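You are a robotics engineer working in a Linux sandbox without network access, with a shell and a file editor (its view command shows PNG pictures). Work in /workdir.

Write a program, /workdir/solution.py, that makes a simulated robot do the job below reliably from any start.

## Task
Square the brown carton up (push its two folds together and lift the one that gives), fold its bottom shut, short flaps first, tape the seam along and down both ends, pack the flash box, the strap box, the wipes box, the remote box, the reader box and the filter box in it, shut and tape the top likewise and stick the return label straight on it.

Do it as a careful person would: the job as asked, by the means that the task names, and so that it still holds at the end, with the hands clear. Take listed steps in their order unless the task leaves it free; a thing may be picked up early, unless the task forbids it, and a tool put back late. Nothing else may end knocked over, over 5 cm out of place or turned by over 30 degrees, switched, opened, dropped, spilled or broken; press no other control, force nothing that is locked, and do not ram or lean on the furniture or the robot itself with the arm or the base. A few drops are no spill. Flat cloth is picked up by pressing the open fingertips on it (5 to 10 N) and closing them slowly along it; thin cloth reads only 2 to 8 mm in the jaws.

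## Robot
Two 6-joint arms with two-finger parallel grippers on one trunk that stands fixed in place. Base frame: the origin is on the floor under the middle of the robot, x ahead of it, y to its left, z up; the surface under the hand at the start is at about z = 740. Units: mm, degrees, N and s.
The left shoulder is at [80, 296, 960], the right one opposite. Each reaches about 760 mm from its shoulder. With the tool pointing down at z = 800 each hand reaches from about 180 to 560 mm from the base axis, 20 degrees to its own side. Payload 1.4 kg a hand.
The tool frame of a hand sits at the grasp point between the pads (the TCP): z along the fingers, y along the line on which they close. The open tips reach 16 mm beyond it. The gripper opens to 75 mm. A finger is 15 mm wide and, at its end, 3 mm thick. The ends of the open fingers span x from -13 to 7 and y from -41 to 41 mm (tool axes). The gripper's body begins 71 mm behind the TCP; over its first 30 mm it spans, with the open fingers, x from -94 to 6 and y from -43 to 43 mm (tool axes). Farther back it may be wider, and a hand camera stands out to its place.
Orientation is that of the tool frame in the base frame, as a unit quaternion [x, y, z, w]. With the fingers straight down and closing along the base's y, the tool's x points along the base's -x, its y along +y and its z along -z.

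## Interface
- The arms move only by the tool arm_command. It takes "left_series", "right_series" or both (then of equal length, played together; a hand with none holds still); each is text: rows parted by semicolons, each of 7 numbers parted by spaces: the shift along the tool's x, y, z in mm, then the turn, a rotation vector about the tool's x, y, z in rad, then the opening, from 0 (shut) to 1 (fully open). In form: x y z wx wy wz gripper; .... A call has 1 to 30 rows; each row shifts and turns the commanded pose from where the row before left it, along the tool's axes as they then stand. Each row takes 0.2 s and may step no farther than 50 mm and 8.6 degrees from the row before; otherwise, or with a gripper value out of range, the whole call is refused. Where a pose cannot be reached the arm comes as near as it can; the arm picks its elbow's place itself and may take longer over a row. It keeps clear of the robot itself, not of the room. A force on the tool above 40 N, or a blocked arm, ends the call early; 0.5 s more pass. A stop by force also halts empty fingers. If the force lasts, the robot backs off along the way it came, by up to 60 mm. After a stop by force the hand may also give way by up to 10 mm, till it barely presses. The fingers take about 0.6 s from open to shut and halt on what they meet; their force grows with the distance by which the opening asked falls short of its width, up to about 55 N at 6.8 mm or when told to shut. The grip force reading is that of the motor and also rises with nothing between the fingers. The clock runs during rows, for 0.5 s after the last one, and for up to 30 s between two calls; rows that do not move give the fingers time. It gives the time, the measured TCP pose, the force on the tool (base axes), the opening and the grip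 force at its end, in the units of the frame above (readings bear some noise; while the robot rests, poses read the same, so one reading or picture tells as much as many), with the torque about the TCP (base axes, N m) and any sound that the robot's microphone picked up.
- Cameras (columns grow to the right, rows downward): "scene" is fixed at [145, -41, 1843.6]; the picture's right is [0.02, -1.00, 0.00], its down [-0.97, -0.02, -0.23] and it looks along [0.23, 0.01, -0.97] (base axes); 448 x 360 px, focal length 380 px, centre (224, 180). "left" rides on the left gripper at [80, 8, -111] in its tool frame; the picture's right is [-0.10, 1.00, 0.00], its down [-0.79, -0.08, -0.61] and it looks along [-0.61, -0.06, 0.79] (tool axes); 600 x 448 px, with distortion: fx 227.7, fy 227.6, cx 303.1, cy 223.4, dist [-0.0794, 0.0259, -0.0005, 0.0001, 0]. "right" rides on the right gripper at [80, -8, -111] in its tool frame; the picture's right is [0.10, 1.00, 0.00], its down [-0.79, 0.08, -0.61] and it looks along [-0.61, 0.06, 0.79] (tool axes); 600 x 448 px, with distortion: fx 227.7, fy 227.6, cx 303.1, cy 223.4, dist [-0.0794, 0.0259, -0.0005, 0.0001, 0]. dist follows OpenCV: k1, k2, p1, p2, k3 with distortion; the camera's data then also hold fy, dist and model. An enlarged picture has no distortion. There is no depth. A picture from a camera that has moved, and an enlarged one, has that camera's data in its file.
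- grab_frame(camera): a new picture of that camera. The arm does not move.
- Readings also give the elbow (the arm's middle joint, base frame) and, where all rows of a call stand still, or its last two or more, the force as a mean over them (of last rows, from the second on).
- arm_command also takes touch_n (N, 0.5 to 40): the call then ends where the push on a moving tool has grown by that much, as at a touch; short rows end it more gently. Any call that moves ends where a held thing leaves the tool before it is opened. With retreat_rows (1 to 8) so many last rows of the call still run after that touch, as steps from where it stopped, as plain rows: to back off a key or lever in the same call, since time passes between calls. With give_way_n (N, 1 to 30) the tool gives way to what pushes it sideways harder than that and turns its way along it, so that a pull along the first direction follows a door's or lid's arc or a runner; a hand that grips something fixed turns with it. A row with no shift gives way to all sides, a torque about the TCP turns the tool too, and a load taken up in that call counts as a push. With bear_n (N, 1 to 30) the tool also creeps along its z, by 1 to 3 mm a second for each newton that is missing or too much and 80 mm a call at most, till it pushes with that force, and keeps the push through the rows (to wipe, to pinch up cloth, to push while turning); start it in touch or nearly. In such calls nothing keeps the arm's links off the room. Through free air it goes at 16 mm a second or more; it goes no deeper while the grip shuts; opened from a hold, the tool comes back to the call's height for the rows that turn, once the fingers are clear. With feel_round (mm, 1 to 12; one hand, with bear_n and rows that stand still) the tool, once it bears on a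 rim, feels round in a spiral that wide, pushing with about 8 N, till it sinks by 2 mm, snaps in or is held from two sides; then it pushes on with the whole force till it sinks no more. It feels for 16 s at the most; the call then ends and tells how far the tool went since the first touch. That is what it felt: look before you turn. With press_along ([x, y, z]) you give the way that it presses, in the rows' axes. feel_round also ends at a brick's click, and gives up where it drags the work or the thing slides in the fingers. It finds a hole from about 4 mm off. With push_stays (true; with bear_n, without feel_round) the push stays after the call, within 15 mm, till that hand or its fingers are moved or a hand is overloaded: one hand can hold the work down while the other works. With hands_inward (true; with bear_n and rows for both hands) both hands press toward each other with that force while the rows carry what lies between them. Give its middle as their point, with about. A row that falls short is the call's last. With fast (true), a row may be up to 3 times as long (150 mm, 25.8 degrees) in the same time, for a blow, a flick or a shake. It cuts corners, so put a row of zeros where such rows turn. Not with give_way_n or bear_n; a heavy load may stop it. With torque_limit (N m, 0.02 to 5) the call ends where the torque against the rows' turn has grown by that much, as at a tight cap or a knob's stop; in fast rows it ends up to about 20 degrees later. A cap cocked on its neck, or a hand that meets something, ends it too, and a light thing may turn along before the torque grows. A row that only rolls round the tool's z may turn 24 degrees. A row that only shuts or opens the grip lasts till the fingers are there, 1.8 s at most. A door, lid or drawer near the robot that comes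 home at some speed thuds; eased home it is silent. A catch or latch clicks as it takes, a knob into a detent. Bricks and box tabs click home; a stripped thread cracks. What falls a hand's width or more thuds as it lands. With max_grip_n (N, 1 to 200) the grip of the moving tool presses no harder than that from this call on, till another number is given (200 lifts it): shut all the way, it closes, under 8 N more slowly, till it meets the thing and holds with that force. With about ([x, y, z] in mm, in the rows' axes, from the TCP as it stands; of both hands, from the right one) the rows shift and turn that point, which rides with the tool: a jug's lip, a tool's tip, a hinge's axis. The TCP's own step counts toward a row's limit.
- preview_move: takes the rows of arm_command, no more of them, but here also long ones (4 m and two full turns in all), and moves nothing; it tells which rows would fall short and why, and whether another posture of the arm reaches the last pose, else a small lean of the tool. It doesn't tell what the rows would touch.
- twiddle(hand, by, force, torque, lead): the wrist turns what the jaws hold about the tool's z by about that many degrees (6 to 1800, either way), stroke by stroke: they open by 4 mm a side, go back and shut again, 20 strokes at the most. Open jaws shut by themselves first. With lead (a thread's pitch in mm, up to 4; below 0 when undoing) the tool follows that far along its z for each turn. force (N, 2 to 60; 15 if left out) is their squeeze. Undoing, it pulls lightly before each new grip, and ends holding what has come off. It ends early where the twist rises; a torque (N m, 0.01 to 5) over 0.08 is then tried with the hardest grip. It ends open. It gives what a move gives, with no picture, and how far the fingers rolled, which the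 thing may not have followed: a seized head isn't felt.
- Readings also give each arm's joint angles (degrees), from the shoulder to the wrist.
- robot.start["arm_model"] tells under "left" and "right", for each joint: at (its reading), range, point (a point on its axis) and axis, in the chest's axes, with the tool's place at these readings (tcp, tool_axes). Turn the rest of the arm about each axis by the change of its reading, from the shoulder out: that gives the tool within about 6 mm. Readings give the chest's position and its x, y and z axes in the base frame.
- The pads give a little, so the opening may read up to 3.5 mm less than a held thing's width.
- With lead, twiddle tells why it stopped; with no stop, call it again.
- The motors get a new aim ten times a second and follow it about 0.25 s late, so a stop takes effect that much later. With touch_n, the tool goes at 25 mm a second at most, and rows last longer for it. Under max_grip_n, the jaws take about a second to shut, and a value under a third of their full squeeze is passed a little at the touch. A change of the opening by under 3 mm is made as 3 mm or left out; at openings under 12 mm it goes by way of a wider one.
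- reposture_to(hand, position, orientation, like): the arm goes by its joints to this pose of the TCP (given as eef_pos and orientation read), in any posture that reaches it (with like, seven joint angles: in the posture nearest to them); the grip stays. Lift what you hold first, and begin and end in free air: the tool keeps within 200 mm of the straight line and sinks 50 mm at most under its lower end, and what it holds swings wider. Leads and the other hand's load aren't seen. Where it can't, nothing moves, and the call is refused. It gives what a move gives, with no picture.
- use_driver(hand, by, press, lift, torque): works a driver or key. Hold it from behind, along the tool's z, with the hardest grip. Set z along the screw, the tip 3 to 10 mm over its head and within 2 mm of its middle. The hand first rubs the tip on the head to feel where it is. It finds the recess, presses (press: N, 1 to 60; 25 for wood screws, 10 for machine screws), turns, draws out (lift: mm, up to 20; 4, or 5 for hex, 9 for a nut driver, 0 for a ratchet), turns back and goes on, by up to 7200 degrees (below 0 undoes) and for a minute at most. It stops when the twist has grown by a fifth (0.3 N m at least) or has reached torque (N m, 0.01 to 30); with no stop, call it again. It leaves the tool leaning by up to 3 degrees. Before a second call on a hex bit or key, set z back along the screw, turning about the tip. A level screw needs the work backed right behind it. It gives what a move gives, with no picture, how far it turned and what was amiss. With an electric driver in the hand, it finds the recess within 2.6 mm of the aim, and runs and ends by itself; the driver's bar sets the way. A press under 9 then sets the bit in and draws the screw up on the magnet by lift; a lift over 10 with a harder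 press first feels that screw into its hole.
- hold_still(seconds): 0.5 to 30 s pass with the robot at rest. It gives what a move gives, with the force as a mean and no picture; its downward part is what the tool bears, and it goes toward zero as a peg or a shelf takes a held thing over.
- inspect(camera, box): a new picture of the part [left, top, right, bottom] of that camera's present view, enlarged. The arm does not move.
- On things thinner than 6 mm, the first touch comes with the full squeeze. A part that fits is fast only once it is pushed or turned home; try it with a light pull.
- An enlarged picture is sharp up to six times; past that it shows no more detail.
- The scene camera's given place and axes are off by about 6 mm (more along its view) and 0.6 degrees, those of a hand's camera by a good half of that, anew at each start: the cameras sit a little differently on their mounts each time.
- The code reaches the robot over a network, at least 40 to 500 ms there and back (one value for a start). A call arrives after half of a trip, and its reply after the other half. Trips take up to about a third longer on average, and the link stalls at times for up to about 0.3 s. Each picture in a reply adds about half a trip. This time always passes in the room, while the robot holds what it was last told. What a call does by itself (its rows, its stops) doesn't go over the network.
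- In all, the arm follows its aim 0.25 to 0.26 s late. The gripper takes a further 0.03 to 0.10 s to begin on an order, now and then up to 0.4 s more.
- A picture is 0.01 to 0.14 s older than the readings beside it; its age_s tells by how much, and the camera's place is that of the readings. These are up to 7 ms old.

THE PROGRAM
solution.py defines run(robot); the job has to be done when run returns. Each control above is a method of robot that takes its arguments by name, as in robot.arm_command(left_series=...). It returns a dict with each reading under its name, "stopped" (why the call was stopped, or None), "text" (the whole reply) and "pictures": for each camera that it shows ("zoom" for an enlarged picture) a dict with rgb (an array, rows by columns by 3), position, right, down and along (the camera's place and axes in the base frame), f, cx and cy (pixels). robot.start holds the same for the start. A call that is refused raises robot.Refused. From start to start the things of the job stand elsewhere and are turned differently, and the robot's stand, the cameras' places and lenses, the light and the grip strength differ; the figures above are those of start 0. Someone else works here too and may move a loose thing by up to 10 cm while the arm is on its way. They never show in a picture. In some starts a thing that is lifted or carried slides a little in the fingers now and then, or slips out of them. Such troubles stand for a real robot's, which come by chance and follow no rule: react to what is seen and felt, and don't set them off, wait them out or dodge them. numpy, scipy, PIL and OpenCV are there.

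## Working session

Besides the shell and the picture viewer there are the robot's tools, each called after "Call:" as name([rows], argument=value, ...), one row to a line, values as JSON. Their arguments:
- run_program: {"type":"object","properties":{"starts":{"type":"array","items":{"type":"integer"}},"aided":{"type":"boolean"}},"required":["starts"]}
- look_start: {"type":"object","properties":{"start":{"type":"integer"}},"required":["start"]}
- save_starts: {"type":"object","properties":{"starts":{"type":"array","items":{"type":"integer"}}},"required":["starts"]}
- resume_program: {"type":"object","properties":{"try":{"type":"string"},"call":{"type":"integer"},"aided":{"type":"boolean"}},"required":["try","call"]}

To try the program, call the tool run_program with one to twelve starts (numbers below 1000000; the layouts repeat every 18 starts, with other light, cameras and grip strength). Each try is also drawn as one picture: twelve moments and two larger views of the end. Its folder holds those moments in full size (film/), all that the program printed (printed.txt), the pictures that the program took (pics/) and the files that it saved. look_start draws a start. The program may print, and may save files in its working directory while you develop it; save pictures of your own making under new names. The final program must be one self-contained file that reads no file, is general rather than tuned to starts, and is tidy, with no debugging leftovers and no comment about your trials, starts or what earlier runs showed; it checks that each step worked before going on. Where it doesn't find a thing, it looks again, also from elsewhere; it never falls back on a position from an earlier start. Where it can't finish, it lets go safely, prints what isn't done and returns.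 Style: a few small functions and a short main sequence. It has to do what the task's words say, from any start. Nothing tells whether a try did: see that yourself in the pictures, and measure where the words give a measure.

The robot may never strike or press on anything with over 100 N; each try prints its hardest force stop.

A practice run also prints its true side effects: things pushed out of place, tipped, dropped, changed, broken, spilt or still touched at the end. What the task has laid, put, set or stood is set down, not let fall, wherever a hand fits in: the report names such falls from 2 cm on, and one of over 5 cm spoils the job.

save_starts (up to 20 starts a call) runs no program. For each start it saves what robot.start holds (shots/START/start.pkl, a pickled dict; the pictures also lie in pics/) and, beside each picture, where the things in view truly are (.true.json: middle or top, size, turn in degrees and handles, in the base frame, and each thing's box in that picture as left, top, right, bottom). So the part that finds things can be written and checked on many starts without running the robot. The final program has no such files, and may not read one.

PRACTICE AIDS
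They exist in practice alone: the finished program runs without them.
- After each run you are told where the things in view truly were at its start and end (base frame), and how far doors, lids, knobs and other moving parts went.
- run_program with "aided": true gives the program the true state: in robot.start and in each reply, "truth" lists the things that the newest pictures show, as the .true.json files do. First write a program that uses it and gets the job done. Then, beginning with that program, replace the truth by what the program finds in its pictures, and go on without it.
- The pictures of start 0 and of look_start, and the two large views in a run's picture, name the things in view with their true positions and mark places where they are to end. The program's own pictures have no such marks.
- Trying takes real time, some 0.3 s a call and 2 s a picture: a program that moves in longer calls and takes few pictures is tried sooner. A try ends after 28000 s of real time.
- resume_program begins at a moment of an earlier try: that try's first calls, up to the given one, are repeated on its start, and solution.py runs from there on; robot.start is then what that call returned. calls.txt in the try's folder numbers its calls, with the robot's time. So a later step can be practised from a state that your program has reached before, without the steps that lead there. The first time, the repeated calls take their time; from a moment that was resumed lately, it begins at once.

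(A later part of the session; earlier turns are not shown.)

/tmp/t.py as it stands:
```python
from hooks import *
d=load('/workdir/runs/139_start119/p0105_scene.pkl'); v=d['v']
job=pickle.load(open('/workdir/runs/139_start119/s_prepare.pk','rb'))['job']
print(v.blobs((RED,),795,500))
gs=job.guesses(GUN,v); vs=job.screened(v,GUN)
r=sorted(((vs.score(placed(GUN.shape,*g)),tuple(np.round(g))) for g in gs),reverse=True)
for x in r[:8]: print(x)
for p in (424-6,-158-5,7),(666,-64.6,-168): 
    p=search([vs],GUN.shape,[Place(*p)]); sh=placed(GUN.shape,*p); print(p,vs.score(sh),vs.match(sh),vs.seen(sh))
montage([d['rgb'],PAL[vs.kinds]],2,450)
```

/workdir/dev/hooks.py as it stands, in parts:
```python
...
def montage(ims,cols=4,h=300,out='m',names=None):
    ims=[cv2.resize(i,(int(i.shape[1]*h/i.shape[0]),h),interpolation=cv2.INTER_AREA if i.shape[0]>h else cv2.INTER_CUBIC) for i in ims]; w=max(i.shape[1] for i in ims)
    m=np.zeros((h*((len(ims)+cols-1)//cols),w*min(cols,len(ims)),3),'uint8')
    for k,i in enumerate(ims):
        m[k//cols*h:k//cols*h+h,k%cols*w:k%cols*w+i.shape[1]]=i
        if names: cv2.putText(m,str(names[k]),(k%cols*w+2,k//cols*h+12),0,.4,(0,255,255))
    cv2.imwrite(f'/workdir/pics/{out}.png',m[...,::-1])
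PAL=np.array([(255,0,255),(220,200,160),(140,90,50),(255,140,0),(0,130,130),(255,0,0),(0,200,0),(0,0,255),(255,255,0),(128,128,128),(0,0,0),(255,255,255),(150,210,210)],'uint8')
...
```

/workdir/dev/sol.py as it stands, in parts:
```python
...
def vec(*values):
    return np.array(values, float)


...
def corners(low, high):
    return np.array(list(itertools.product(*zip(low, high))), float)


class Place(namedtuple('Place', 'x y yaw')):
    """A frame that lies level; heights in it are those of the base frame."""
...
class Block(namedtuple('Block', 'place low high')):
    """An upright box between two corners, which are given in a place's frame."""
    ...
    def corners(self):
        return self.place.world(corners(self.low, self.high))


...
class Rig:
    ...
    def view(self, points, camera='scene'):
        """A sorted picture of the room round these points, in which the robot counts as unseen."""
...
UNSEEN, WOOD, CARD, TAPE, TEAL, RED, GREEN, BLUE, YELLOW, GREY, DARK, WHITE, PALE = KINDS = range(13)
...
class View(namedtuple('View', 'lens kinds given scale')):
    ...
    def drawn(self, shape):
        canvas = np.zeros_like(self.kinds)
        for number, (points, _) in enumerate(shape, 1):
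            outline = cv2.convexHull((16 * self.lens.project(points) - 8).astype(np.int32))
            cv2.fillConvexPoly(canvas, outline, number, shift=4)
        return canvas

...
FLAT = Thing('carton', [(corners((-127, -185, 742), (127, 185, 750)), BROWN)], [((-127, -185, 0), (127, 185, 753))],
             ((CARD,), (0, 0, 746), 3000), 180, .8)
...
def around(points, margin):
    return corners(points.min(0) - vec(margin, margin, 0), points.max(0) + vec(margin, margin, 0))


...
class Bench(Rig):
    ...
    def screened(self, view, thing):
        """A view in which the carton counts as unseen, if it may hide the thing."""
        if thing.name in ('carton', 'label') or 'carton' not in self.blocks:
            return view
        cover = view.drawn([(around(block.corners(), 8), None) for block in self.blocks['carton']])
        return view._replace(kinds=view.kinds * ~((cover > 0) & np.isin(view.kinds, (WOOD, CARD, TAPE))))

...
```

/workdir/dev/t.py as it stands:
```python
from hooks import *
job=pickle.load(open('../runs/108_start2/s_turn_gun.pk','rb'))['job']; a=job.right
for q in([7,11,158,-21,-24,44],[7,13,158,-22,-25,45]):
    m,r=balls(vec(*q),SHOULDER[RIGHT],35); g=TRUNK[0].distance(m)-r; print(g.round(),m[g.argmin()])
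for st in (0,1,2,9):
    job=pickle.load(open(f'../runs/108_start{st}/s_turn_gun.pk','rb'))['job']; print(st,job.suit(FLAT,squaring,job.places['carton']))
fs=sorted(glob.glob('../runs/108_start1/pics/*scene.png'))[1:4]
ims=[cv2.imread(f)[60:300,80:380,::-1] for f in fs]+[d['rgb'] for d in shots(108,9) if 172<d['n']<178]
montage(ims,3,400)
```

View /workdir/pics/m.png

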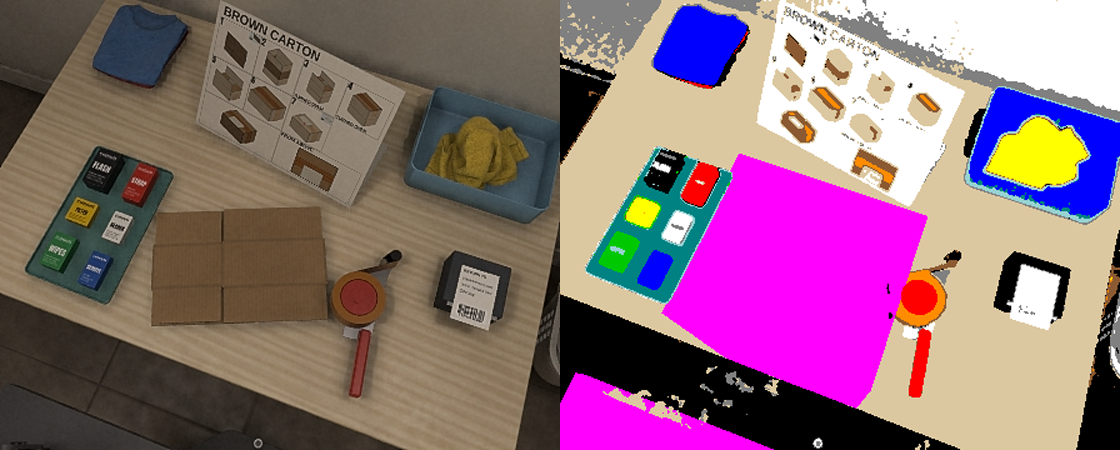

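```bash
cd /workdir; tools/ed <<'E'
sub(("""        cover = view.drawn([(around(block.corners(), 8), None) for block in self.blocks['carton']])
""","""        room, = self.blocks['carton']
        cover = view.drawn([(np.maximum(around(room.corners(), 8), (-np.inf, -np.inf, TABLE)), None)])
"""),
("for yaw in range(-90, thing.period - 90, 15)]","for yaw in np.arange(-90, thing.period - 90, 7.5)]"),
("sorted(starts, key=lack)[:4]]\n    return Place(*fit","sorted(starts, key=lack)[:5]]\n    return Place(*fit"))
E
cd dev; PYTHONPATH=.:$PYTHONPATH python3 /tmp/t.py | tail -8 | cut -c1-150; cat surv.py; time PYTHONPATH=.:$PYTHONPATH python3 surv.py 2>&1 | tail -20; sed 's/  */ /g; s/ q\[/ [/' ../runs/139_start110/log.txt | sed -n '/=== turn_gun/,$p' | grep -v travel | cut -c1-190 | head -90
```

```text
(np.float64(8345.169233769673), (np.float64(668.0), np.float64(-78.0), np.float64(188.0)))
(np.float64(8128.504764323454), (np.float64(615.0), np.float64(-10.0), np.float64(225.0)))
(np.float64(8069.675338844678), (np.float64(629.0), np.float64(-20.0), np.float64(218.0)))
(np.float64(8036.673466015121), (np.float64(652.0), np.float64(-46.0), np.float64(202.0)))
(np.float64(8020.889961618375), (np.float64(642.0), np.float64(-33.0), np.float64(210.0)))
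(np.float64(8018.020233546242), (np.float64(600.0), np.float64(-1.0), np.float64(232.0)))
Place(x=np.float64(415.5), y=np.float64(-164.0), yaw=np.float64(7.5)) 13447.545746026373 0.9051627945122265 0.7425493716337522
Place(x=np.float64(666.0), y=np.float64(-64.6), yaw=np.float64(-168.0)) 8853.111102537636 0.9054968586572008 0.5343811394891945
from hooks import *
import hooks,json,multiprocessing as mp
hooks.log=lambda *a:None; hooks.dump=lambda *a:None
class Fake:
    Refused=RuntimeError
    def __init__(s,st): s.start=st
    def inspect(s,camera,box): return dict(pictures=dict(zoom=s.start['pictures'][camera]))
def one(n):
    st=start(n); T=json.load(open(f'/workdir/shots/{n}/pics/000_scene.true.json')); T=T['things'] if isinstance(T,dict) and 'things' in T else T
    if isinstance(T,dict): T=next(v for v in T.values() if isinstance(v,list) and v and isinstance(v[0],dict))
    G.truth={t['name']:t for t in T}; j=Job(Fake(st)); v,shown=j.survey(); s=''
    for t in TRAY,FLAT,GUN,FEEDER:
        p=true_place(t.name)
        s+=' '+t.name[:3]+('  -' if t not in shown else '  ?' if p is None else '%3d'%np.hypot(p.x-j.places[t.name].x,p.y-j.places[t.name].y))
    return n%18,n,vec(*j.places['table'][:2]),vec(*j.places['leaflet']),s
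if __name__=='__main__':
    ns=[int(a) for a in sys.argv[1:]] or sorted(int(n) for n in os.listdir('/workdir/shots'))
    with mp.Pool(6) as p: R=sorted(p.map(one,ns),key=lambda r:r[:2])
    for l in range(18):
        Q=[r for r in R if r[0]==l]
        if not Q: continue
        m=np.median([r[2] for r in Q],0); lf=np.median([r[3] for r in Q],0); print(l,len(Q),m,lf,'missed',sum(r[4].count('-') for r in Q))
        for r in Q:
            if len(ns)<10 or norm(r[2]-m)>25 or r[4].count('-')>1 or any(int(x)>30 for x in re.findall(r'\d+',r[4])) or norm((r[3]-lf)[:2])>50: print('    ',*r[1:])
     44 [256.  32.] [710.5  51.    4. ]  tra  ? car  6 tap  - lab  -
9 5 [360. -20.] [844.   13.  -18.8] missed 0
10 6 [260. 130.] [746.2 138.5 -10.4] missed 2
     28 [242. 108.] [732.  140.5 -10.2]  tra  ? car 18 tap 19 lab 20
11 6 [309. 135.] [794.8 174.8 -11.1] missed 0
12 9 [258. -24.] [748.   29.  -11.5] missed 5
     30 [258.  -6.] [747.   55.  -12.5]  tra  ? car 14 tap  - lab  -
     210 [260.  -2.] [756.  50. -12.]  tra 14 car 19 tap  - lab  -
13 6 [206.  32.] [682.2  23.2   0.5] missed 5
     49 [198.  30.] [588.  30.   0.]  tra  - car 10 tap  - lab 11
14 6 [313. -23.] [765.2 -42.    9.2] missed 1
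     50 [338. -38.] [792. -50.   9.]  tra  ? car 32 tap  ? lab 35
15 6 [163.  35.] [651.5  56.2  13.5] missed 9
     33 [160.  36.] [648.   56.   13.5]  tra  6 car  - tap  - lab  6
     105 [178.  38.] [659.5  64.5  12. ]  tra 18 car  - tap  - lab  8
     231 [162.  38.] [650.   60.   13.5]  tra  - car  - tap  ? lab  6
16 9 [262. -18.] [699.  -20.5   8. ] missed 1
     16 [274. -18.] [728.    4.5   8. ]  tra  - car 34 tap  ? lab 26
17 5 [196.  86.] [653. 102.   7.] missed 5
     53 [196.  90.] [638.  106.5   7. ]  tra  ? car 10 tap  - lab  -
=== turn_gun call 183 t=347.0 cpu 32 wall 332
?184 square/form/find carton rejected [397.1 -4.5 -22.2] ['0.63/0.68']
?185 form/find/seek carton rejected [395.6 -4.5 -21.8] ['0.62/0.64']
?188 form/find/seek carton rejected [397.1 -8.5 -20.2] ['0.53/0.64']
@191 square/form/find carton [399.1 13.5 -22.8] off[5.2 17. -0.8]
?192 lay_out/approach/find carton rejected [395.1 -5.5 -21.2] ['0.60/0.72']
?193 approach/find/seek carton rejected [398.1 -0.5 -22.2] ['0.61/0.68']
?196 approach/find/seek carton rejected [397.1 -8.5 -19.8] ['0.52/0.65']
@199 lay_out/approach/find carton [393.9 -12.7 -22. ] off[0. -9.2 0. ]
@205 lay_out/approach/find carton [396.4 -2.7 -21. ] off[2.5 0.8 1. ]
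#206 t=394.2 square/lay_out/approach l p[437.4 108.4 827. ] e[-2. -0.9 -3. ] F[1.4 -1.2 -0.2] w0.0 [-21 29 103 28 9 -17] 
#206 t=394.2 square/lay_out/approach r p[352.9 -116.1 828.7] e[-0.6 -1.3 -1.3] F[-2. -1.6 1. ] w0.0 [28 10 129 19 4 42] 
#207 t=397.8 square/lay_out/approach l p[441. 108.6 767.8] e[1.6 -0.7 2.8] F[0.4 -0.5 0.3] w0.0 [-21 36 108 15 9 -17] 
#207 t=397.8 square/lay_out/approach r p[354.6 -113.7 766.5] e[1.2 1.1 1.5] F[-0.2 0.4 0.2] w0.0 [29 21 133 4 5 42] 
#212 t=403.9 square/lay_out l p[440.7 109.5 754.6] e[1.3 0.2 7.6] F[-1. 2.2 12.1] w0.0 [-21 38 108 13 9 -17] 
#212 t=403.9 square/lay_out r p[354.5 -114.9 755.5] e[1. -0.1 8.5] F[-3.7 -3.7 21.9] w0.0 [29 23 134 1 5 42] 
#213 t=407.8 square/lay_out l p[414. 79.8 757.5] e[3.9 3.1 -2.5] F[1.2 1.3 -0.3] w0.0 [-28 34 114 9 1 -33] 
#213 t=407.8 square/lay_out r p[406.2 -159. 756.4] e[-4. 4.3 -3.6] F[-0.9 -0.8 0.3] w0.0 [16 29 123 8 -6 21] 
#214 t=409.8 square/lay_out l p[410.2 80.5 826.2] e[0.1 3.8 -3.8] F[-0.2 0.1 0.1] w0.0 [-28 24 110 23 1 -33] 
#214 t=409.8 square/lay_out r p[408.7 -160.7 826.3] e[-1.5 2.6 -3.7] F[-0.5 0.3 -0.9] w0.0 [16 19 118 23 -6 21] 
@214 square/lay_out carton [410.1 -43.3 0. ] off[ 4. -10.7 6. ]
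?218 square/lay_out/find carton rejected [408.1 -33.3 -4. ] ['0.70/0.73']
?219 lay_out/find/seek carton rejected [410.1 -31.3 -6. ] ['0.69/0.70']
?223 lay_out/find/seek carton rejected [410.6 -36.8 -5.5] ['0.51/0.68']
@226 square/lay_out/find carton [413.7 -18.1 -5.5] off[7.6 14.5 0.5]
?227 square/approach/find carton rejected [410.2 -36.1 -5. ] ['0.70/0.74']
?228 approach/find/seek carton rejected [410.1 -32.2 -5. ] ['0.68/0.71']
?231 approach/find/seek carton rejected [410. -37.6 -6. ] ['0.52/0.67']
@234 square/approach/find carton [413.5 -13.6 -6. ] off[7.3 18.9 0. ]
@240 square/approach/find carton [409.5 -31.6 -4.7] off[3.3 0.9 1.2]
#241 t=468.0 square/approach l p[415.1 161.9 828.3] e[-0.4 0.4 -1.7] F[-0.4 1.1 -1.1] w0.0 [-2 23 126 3 41 -19] 
#241 t=468.0 square/approach r p[383.8 -229.5 828.2] e[0.8 0.6 -0.1] F[-2.1 1.4 0.4] w35.0 [-7 8 155 -30 -32 33] 
#242 t=473.3 square/approach l p[415.8 160.7 745.5] e[0.3 0.2 5.5] F[-2.3 2.7 8.3] w0.0 [-2 39 128 -15 41 -20] 
#242 t=473.3 square/approach r p[381.3 -229.2 742.6] e[-1.6 0.9 2.6] F[-2.9 -1.7 7.8] w34.7 [-7 37 156 -61 -32 34] 
#247 t=478.2 square/steer r p[385.5 -229.2 750.7] e[2.5 1. 1.2] F[0. -0.2 -1.1] w35.0 [-7 35 156 -59 -32 33] 
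#248 t=479.4 square/steer r p[385.6 -229.5 750.6] e[2.7 0.6 2.1] F[-0.2 -0.5 -0.2] w35.0 [-7 35 156 -59 -32 33] 
#249 t=480.5 square/steer r p[384.4 -221.8 748.9] e[0.8 0.4 0.5] F[0.2 -1. 1.5] w35.0 [-5 35 156 -59 -31 34] 
#250 t=481.6 square/steer r p[384.3 -217.3 748.9] e[0.3 -0.1 0.5] F[0.4 -0.1 1. ] w35.0 [-4 35 156 -60 -30 35] 
#251 t=482.7 square/steer r p[383.9 -210.7 747.4] e[-0.6 0.5 -1. ] F[0.6 0.3 0.4] w35.0 [-3 36 156 -60 -29 36] 
#252 t=483.8 square/steer r p[384. -210.7 748.5] e[-0.5 0.5 -2. ] F[1.3 0.5 -1.4] w35.0 [-3 36 156 -60 -29 36] 
#253 t=484.9 square/steer r p[384.9 -210.8 750.1] e[0.4 0.4 -1.5] F[0.9 0.1 -0.1] w35.0 [-3 35 156 -60 -29 36] 
#254 t=491.9 square l p[415.6 151.2 746.6] e[0.7 -3.3 6.6] F[-0.2 4.2 6.2] w0.0 [-3 40 128 -18 42 -21] 
#254 t=491.9 square r p[394.5 -141.4 875.5] e[4.7 6.9 8.9] F[0.5 -3.7 0.6] w35.0 [12 0 151 -27 -18 46] 
#255 t=497.6 square l p[417.6 152.4 746.9] e[0. -0. -0.] F[-0.5 0.9 -1.7] w0.0 [-3 40 129 -18 41 -22] stopped in row 21 (right hand): the arm was blocked (hand on something 
#255 t=497.6 square r p[415.9 -23.7 920.2] e[-0. -0. -0.] F[-0.5 -0.9 -0.9] w35.0 [35 5 133 -14 5 54] stopped in row 21 (right hand): the arm was blocked (hand on something 
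#256 t=499.9 square l p[420.7 152.9 747.5] e[-0. 0. -0.] F[0.2 1.1 -0.8] w0.0 [-3 40 128 -19 41 -21] stopped in row 4 (right hand): the arm was blocked (hand on something 
#256 t=499.9 square r p[416.8 -24.8 920.4] e[0. 0. -0.] F[-0.5 -0.8 -0.6] w35.0 [35 5 133 -13 6 54] stopped in row 4 (right hand): the arm was blocked (hand on something 
#257 t=501.4 square l p[420.7 154.1 746.1] e[5.8 -0.4 6.1] F[0.3 0.3 5.6] w0.0 [-3 40 128 -18 40 -21] 
#257 t=501.4 square r p[402.6 -41.7 893. ] e[4. -0.4 1.4] F[2.9 0.3 9.8] w34.3 [35 5 134 -10 7 54] 
#258 t=506.7 square l p[406.4 101.3 767.1] e[-0. 0. 0.] F[-0.9 0.8 0.4] w0.0 [-12 34 130 -18 35 -30] stopped in row 19 (right hand): the arm was blocked (hand on something 
#258 t=506.7 square r p[407.3 -89.5 918.3] e[0. -0. 0.] F[-0.3 -2. 0.4] w35.0 [25 -3 140 -9 -1 48] stopped in row 19 (right hand): the arm was blocked (hand on something 
#259 t=508.4 square l p[404.8 99.8 768.1] e[-5.7 -2. -1.9] F[1.3 3.2 -2. ] w0.0 [-12 34 130 -18 35 -30] 
#259 t=508.4 square r p[394.5 -106.7 893.7] e[0.6 -8.1 2.5] F[-0.2 0.4 14.4] w34.3 [25 -3 140 -8 0 47] 
#260 t=512.7 square l p[423. 269. 927.8] e[-1.4 0.9 -2.2] F[-1.7 -0.6 -1.1] w0.0 [16 19 103 48 47 4] 
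#261 t=516.5 square r p[404. -31.5 852.7] e[ 3.3 -14.5 5. ] F[-3.9 -3.2 15.5] w34.7 [43 16 123 0 22 51] 
#263 t=524.9 square r p[384.9 -133. 933.6] e[-6.8 -8.5 -14.9] F[0.2 -0.2 -1.1] w35.0 [20 -11 136 7 -6 46] 
@263 square carton [412.1 -14.2 -4.7] 
%269 square/expect/find scores [[41074], [31671], [23087], [13496], [32480], [30990], [27987], [31504]]
%270 expect/find/seek scores [[40453], [31404], [41130], [38588], [34864], [32392], [29568], [31110]]
@270 square/expect/find carton [436.8 -46.5 84. ] in[349. -55. 818.] -98.0
%271 expect/examine/find scores [[37723], [42451], [42098], [39314], [35219], [32675], [29860], [31401]]
@271 expect/examine/find carton [428.8 -48.5 86.8] in[349. -55. 818.] -98.0
%276 square/expect/examine scores [[33473, 99368], [39102, 106043], [39133, 101805], [36910, 92850], [32324, 82971], [28603, 78552], [25075, 73804], [24372, 73490]]
@276 square/expect/examine carton [414.3 -42.5 78.8] 
FAIL expect:1682 < square:1758 < attempt:1995 the carton has not stayed square
>> in[349. -55. 818.] -98.0
%279 form/examine/find scores [[31057], [29574], [32326], [34733], [38765], [41498], [41930], [37881]]
@279 form/examine/find carton [427.3 -48.5 85.8] in[349. -55. 818.] -98.0
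%284 square/form/examine scores [[24569, 75999], [25197, 71691], [29104, 74758], [32226, 79676], [37138, 89055], [38585, 104155], [37179, 115570], [34397, 111605]]
@284 square/form/examine carton [407.3 -42.5 84.8] 
@286 square/approach/find carton [425.8 -48.5 86. ] in[349. -55. 818.] -98.0
@294 square/approach/find carton [418.8 -51.5 75. ] in[386. -41. 818.] -107.0
@300 square/approach/find carton [422.8 -55.5 78. ] in[386. -41. 818.] -107.0
LIMIT square/approach right -26 [ 2.5 87.1 -5.6 73.3 -76.7 -12.9]
#301 t=608.8 square/approach l p[282.1 -36.1 830.7] e[-0.6 -0.1 0.7] F[-0.8 0.3 1. ] w0.0 [-43 27 155 -55 16 -114] 
#301 t=608.8 square/approach r p[620.8 -110.8 937.9] e[-0.6 -2.8 -3.3] F[-0.9 -0.5 0.8] w35.0 [ 2 74 23 44 -76 1] 
LIMIT square/approach right -24 [ 2.5 87.3 -3.9 71.4 -76.7 -12.9]
#302 t=616.6 square/approach l p[282.6 -35.6 769.9] e[0. -0. -0.] F[0.3 -0.5 1.1] w0.0 [-43 47 152 -72 16 -114] {'left hand out of reach, approached as far as the arm can': "row 16 (row 16: 
#302 t=616.6 square/approach r p[619.8 -103.6 826.6] e[0. -0. 0.] F[-4.3 -0.7 5.8] w34.7 [ 2 89 23 30 -79 -5] 
LIMIT square/approach right -26 [ 2.5 87.1 -5.6 73.3 -76.7 -12.9]
#303 t=619.6 square/approach l p[285.7 -39.7 838.3] e[3.1 -3.8 8.3] F[0. -1.1 0. ] w0.0 [-43 27 155 -58 16 -114] 
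#303 t=619.6 square/approach r p[615. -108.2 946.8] e[-6.5 -0.2 5.7] F[-0.7 0.3 -0.1] w35.0 [ 2 70 30 37 -80 3] 
@307 square/approach/find carton [423.3 -60.5 78. ] in[386. -41. 818.] -107.0
@315 square/approach/find carton [424.8 -56.5 79. ] in[386. -41. 818.] -107.0
#316 t=636.2 square/approach l p[283.9 -40.9 831.3] e[-0.4 -1.5 1.3] F[0.8 -1. -1. ] w0.0 [-43 29 154 -58 18 -115] 
#316 t=636.2 square/approach r p[625.2 -107.3 942.4] e[0.9 -1.8 1.2] F[3. -0.4 0.4] w35.0 [ 2 70 32 29 -78 9] 
#317 t=643.6 square/approach l p[283.9 -38.7 771.3] e[0. -0. 0.] F[0.2 0.5 0.2] w0.0 [-43 48 151 -74 18 -115] {'left hand out of reach, approached as far as the arm can': "row 16 (row 16: th
#317 t=643.6 square/approach r p[624.4 -103. 825.9] e[0. 0. 0.] F[-5.7 -1.2 3.9] w34.7 [ 2 84 37 6 -79 8] 
#318 t=646.4 square/approach l p[287.3 -38.9 828.8] e[2.9 0.5 -1.2] F[0.9 -0.2 -0.5] w0.0 [-43 30 154 -59 18 -115] 
#318 t=646.4 square/approach r p[616.2 -105.5 934.8] e[-8.1 -0. -6.4] F[0.8 -0.3 -0.6] w35.0 [ 2 77 21 39 -82 6] 
real	0m35.643s
user	1m5.901s
sys	0m3.082s
```

```bash
cd /workdir/dev; grep -n -A8 "def screened" sol.py; PYTHONPATH=.:$PYTHONPATH python3 /tmp/t.py | cut -c1-150 | head -5; cat >> /tmp/t.py <<'E'
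print(job.blocks['carton'])
montage([d['rgb'],PAL[v.kinds],PAL[vs.kinds]],3,330)
E
PYTHONPATH=.:$PYTHONPATH python3 /tmp/t.py | tail -1
```

```text
1013:    def screened(self, view, thing):
1014-        """A view in which the carton counts as unseen, if it may hide the thing."""
1015-        if thing.name in ('carton', 'label') or 'carton' not in self.blocks:
1016-            return view
1017-        room, = self.blocks['carton']
1018-        cover = view.drawn([(np.maximum(around(room.corners(), 8), (-np.inf, -np.inf, TABLE)), None)])
1019-        return view._replace(kinds=view.kinds * ~((cover > 0) & np.isin(view.kinds, (WOOD, CARD, TAPE))))
1020-
1021-    def spot(self, forms, views, starts, least=.5):
[array([618.2, 401.6, 795. ]), array([ 541.2, -120.6,  795. ]), array([ 416.2, -160.9,  795. ])]
(np.float64(13255.273965193303), (np.float64(415.0), np.float64(-163.0), np.float64(8.0)))
(np.float64(8353.778417986081), (np.float64(661.0), np.float64(-62.0), np.float64(195.0)))
(np.float64(8345.169233769673), (np.float64(668.0), np.float64(-78.0), np.float64(188.0)))
(np.float64(8128.504764323454), (np.float64(615.0), np.float64(-10.0), np.float64(225.0)))
[Block(place=Place(x=np.float64(536.3726324332996), y=np.float64(140.5685291158163), yaw=np.float64(23.0)), low=(-127, -185, 0), high=(127, 185, 753))]
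```

View /workdir/pics/m.png

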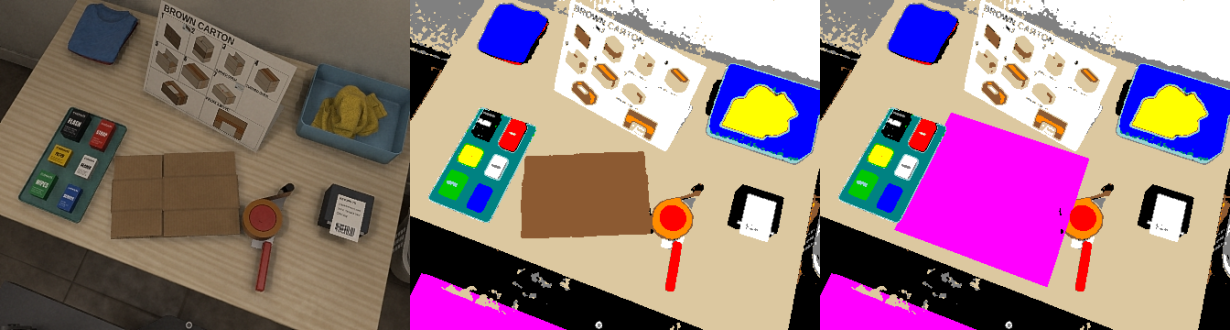

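```bash
cd /workdir; tools/ed <<'E'
fn('screened','''    def screened(self, view, thing):
        """A view in which the carton counts as unseen, if it may hide the thing."""
        if thing.name in ('carton', 'label') or self.forms.get('carton', FLAT) is FLAT:
            return view
        (place, low, high), = self.blocks['carton']
        cover = view.drawn([(Block(place, vec(*low) - (10, 10, 0), vec(*high) + 10).corners(), None)])
        return view._replace(kinds=view.kinds * ~((cover > 0) & np.isin(view.kinds, (WOOD, CARD, TAPE))))
''')
E
grep -n -B2 -A10 "def screened" dev/sol.py; grep -n "forget(" dev/sol.py; for s in 120 121; do sed 's/  */ /g; s/ q\[/ [/' runs/139_start$s/log.txt | grep -B14 -A3 -m1 FAIL | grep -v travel | cut -c1-200; done
```

```text
1011-        return -self.blocks['table'][0].distance(points * (1, 1, 0) + 370 * Z)
1012-
1013:    def screened(self, view, thing):
1014-        """A view in which the carton counts as unseen, if it may hide the thing."""
1015-        if thing.name in ('carton', 'label') or self.forms.get('carton', FLAT) is FLAT:
1016-            return view
1017-        (place, low, high), = self.blocks['carton']
1018-        cover = view.drawn([(Block(place, vec(*low) - (10, 10, 0), vec(*high) + 10).corners(), None)])
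1019-        return view._replace(kinds=view.kinds * ~((cover > 0) & np.isin(view.kinds, (WOOD, CARD, TAPE))))
1020-
1021-    def spot(self, forms, views, starts, least=.5):
1022-        """The form and place of a thing that agree best with these views, if one shows this share of it well."""
1023-        views = [self.screened(view, forms[0]) for view in views]
954:    def forget(self, name):
1609:        self.forget(thing.name)
1854:            self.forget(forms[0].name)
1899:        self.forget('home')
#173 t=247.6 square/approach r p[402. -243.2 827. ] e[0.4 -1.7 -1.3] F[0.9 -0.5 0. ] w34.9 [-8 38 97 49 -46 -7] 
#174 t=252.5 square/approach l p[387. 150.7 743.2] e[-2.5 0.4 3.2] F[-1.5 1.7 7.1] w0.0 [-4 37 134 -18 38 -24] 
#174 t=252.5 square/approach r p[402.5 -242.9 742.9] e[0.9 -1.4 2.9] F[-1. -0.7 4. ] w34.6 [-8 49 100 35 -46 -7] 
#179 t=255.3 square/steer r p[399.8 -242.6 746. ] e[-1.8 -1.1 -4.4] F[0.5 -0.4 -1. ] w34.9 [-8 48 100 36 -46 -7] 
#180 t=256.1 square/steer r p[401.9 -242.3 752. ] e[0.4 -0.8 -2.9] F[1.6 -0.6 -0.5] w34.9 [-8 48 100 36 -46 -7] 
#181 t=256.9 square/steer r p[401.9 -242.3 751.3] e[0.4 -0.8 -2. ] F[1.4 0.9 -0.2] w34.9 [-8 48 100 36 -46 -7] 
#182 t=257.6 square/steer r p[400.6 -235.9 751.4] e[-0.7 -2.4 -2. ] F[1.5 -1.4 -0.6] w34.9 [-8 47 100 35 -46 -6] 
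#183 t=258.4 square/steer r p[399.4 -230.1 750.5] e[-1.8 -1.6 -2.9] F[0.8 -0.2 -0.2] w34.9 [-7 47 101 34 -46 -5] 
#184 t=259.2 square/steer r p[400. -224.7 751.7] e[-0.9 -2.2 -1.7] F[0.7 0.5 -0.9] w34.9 [-6 47 102 33 -46 -4] 
#185 t=259.9 square/steer r p[399.2 -225.2 751.1] e[-1.7 -2.7 -1. ] F[-0.3 0.5 0.1] w34.9 [-6 47 102 33 -46 -4] 
#186 t=266.7 square l p[373.1 126.5 743.4] e[-16.6 -17.8 3.4] F[-0.9 -1.4 2.7] w0.0 [-7 38 134 -20 41 -26] 
#186 t=266.7 square r p[391.9 -145.8 870.1] e[-7.1 13.6 3.5] F[-1. 0.3 -0.3] w34.9 [ 5 30 102 41 -49 11] 
#187 t=271.6 square l p[374.4 128.9 742.9] e[-15.3 -15.5 2.9] F[-0.3 -3.4 3.3] w0.0 [-6 38 134 -19 40 -26] 
#187 t=271.6 square r p[380.1 -75.4 848.9] e[-15.6 -23.3 -42.8] F[-0.5 -1.2 1. ] w34.9 [22 31 97 39 -27 28] 
FAIL do:1554 < square:1753 < attempt:1995 a hand was stopped
>> in[359. 6. 818.] -81.0
#189 t=273.3 recover l p[373. 123.5 748.2] e[-1.4 -5.4 5.3] F[-0.4 0.1 2.1] w10.1 [-7 38 134 -20 42 -27] 
#189 t=273.3 recover r p[389. -61.9 856.3] e[0.6 -1.6 -1.3] F[-1. -0.2 0.3] w45.0 [22 31 97 39 -27 28] 
@296 true_up/approach/find carton [311. 60.3 -71.1] lw=95 in[324. 58. 911.] -73.0
#297 t=460.4 true_up/approach l p[288.5 170.5 1025.4] e[0.6 1.3 1.5] F[-0.9 0.8 -0.5] w50.4 [-50 -17 111 66 -43 -64] 
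#297 t=460.4 true_up/approach r p[357.8 -37.7 1022.6] e[-1.3 1.3 -1.3] F[0.2 -0.5 1.1] w50.4 [47 -4 104 34 16 21] 
#298 t=463.4 true_up/approach l p[287.8 169.7 967.2] e[-0.1 0.5 3.3] F[-0.6 -0.1 0.8] w50.4 [-51 -18 125 53 -44 -64] 
#298 t=463.4 true_up/approach r p[359.7 -38. 966.4] e[0.6 0.9 2.5] F[-0.2 0.4 0.2] w50.4 [47 -3 117 21 16 21] 
#303 t=466.6 true_up l p[288. 171.7 966.9] e[0.1 2.5 3. ] F[-0.8 1.4 2.4] w2.5 [-50 -18 125 53 -44 -64] 
#303 t=466.6 true_up r p[360.2 -39.3 965.7] e[1.1 -0.4 1.8] F[1.3 -1.1 -0.2] w2.5 [47 -3 117 21 16 20] 
#304 t=467.8 true_up l p[288. 171. 965.6] e[0.1 1.7 1.7] F[0.3 -0.9 -0.5] w50.1 [-51 -18 125 53 -44 -64] 
#304 t=467.8 true_up r p[359.6 -38.8 965.4] e[0.5 0.2 1.5] F[-0.4 -0.3 -0.1] w50.1 [47 -3 117 20 16 21] 
#305 t=469.9 true_up l p[288.6 171.3 1024.7] e[0.7 2.1 0.8] F[0.1 0.5 -0.6] w50.1 [-50 -17 111 66 -44 -64] 
#305 t=469.9 true_up r p[360.6 -37.3 1020.4] e[1.5 1.7 -3.5] F[0.9 -0.3 -0.3] w50.1 [47 -3 105 33 16 20] 
FAIL true_up:1949 < attempt:1995 the carton is out of square
>> lw=94 in[324. 59. 911.] -73.0
@310 true_up/standing_shear/find carton [311. 60.3 -71.9] lw=94 in[324. 59. 911.] -73.0
@312 true_up/approach/find carton [311. 59.3 -72.9] lw=94 in[324. 59. 911.] -73.0
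```

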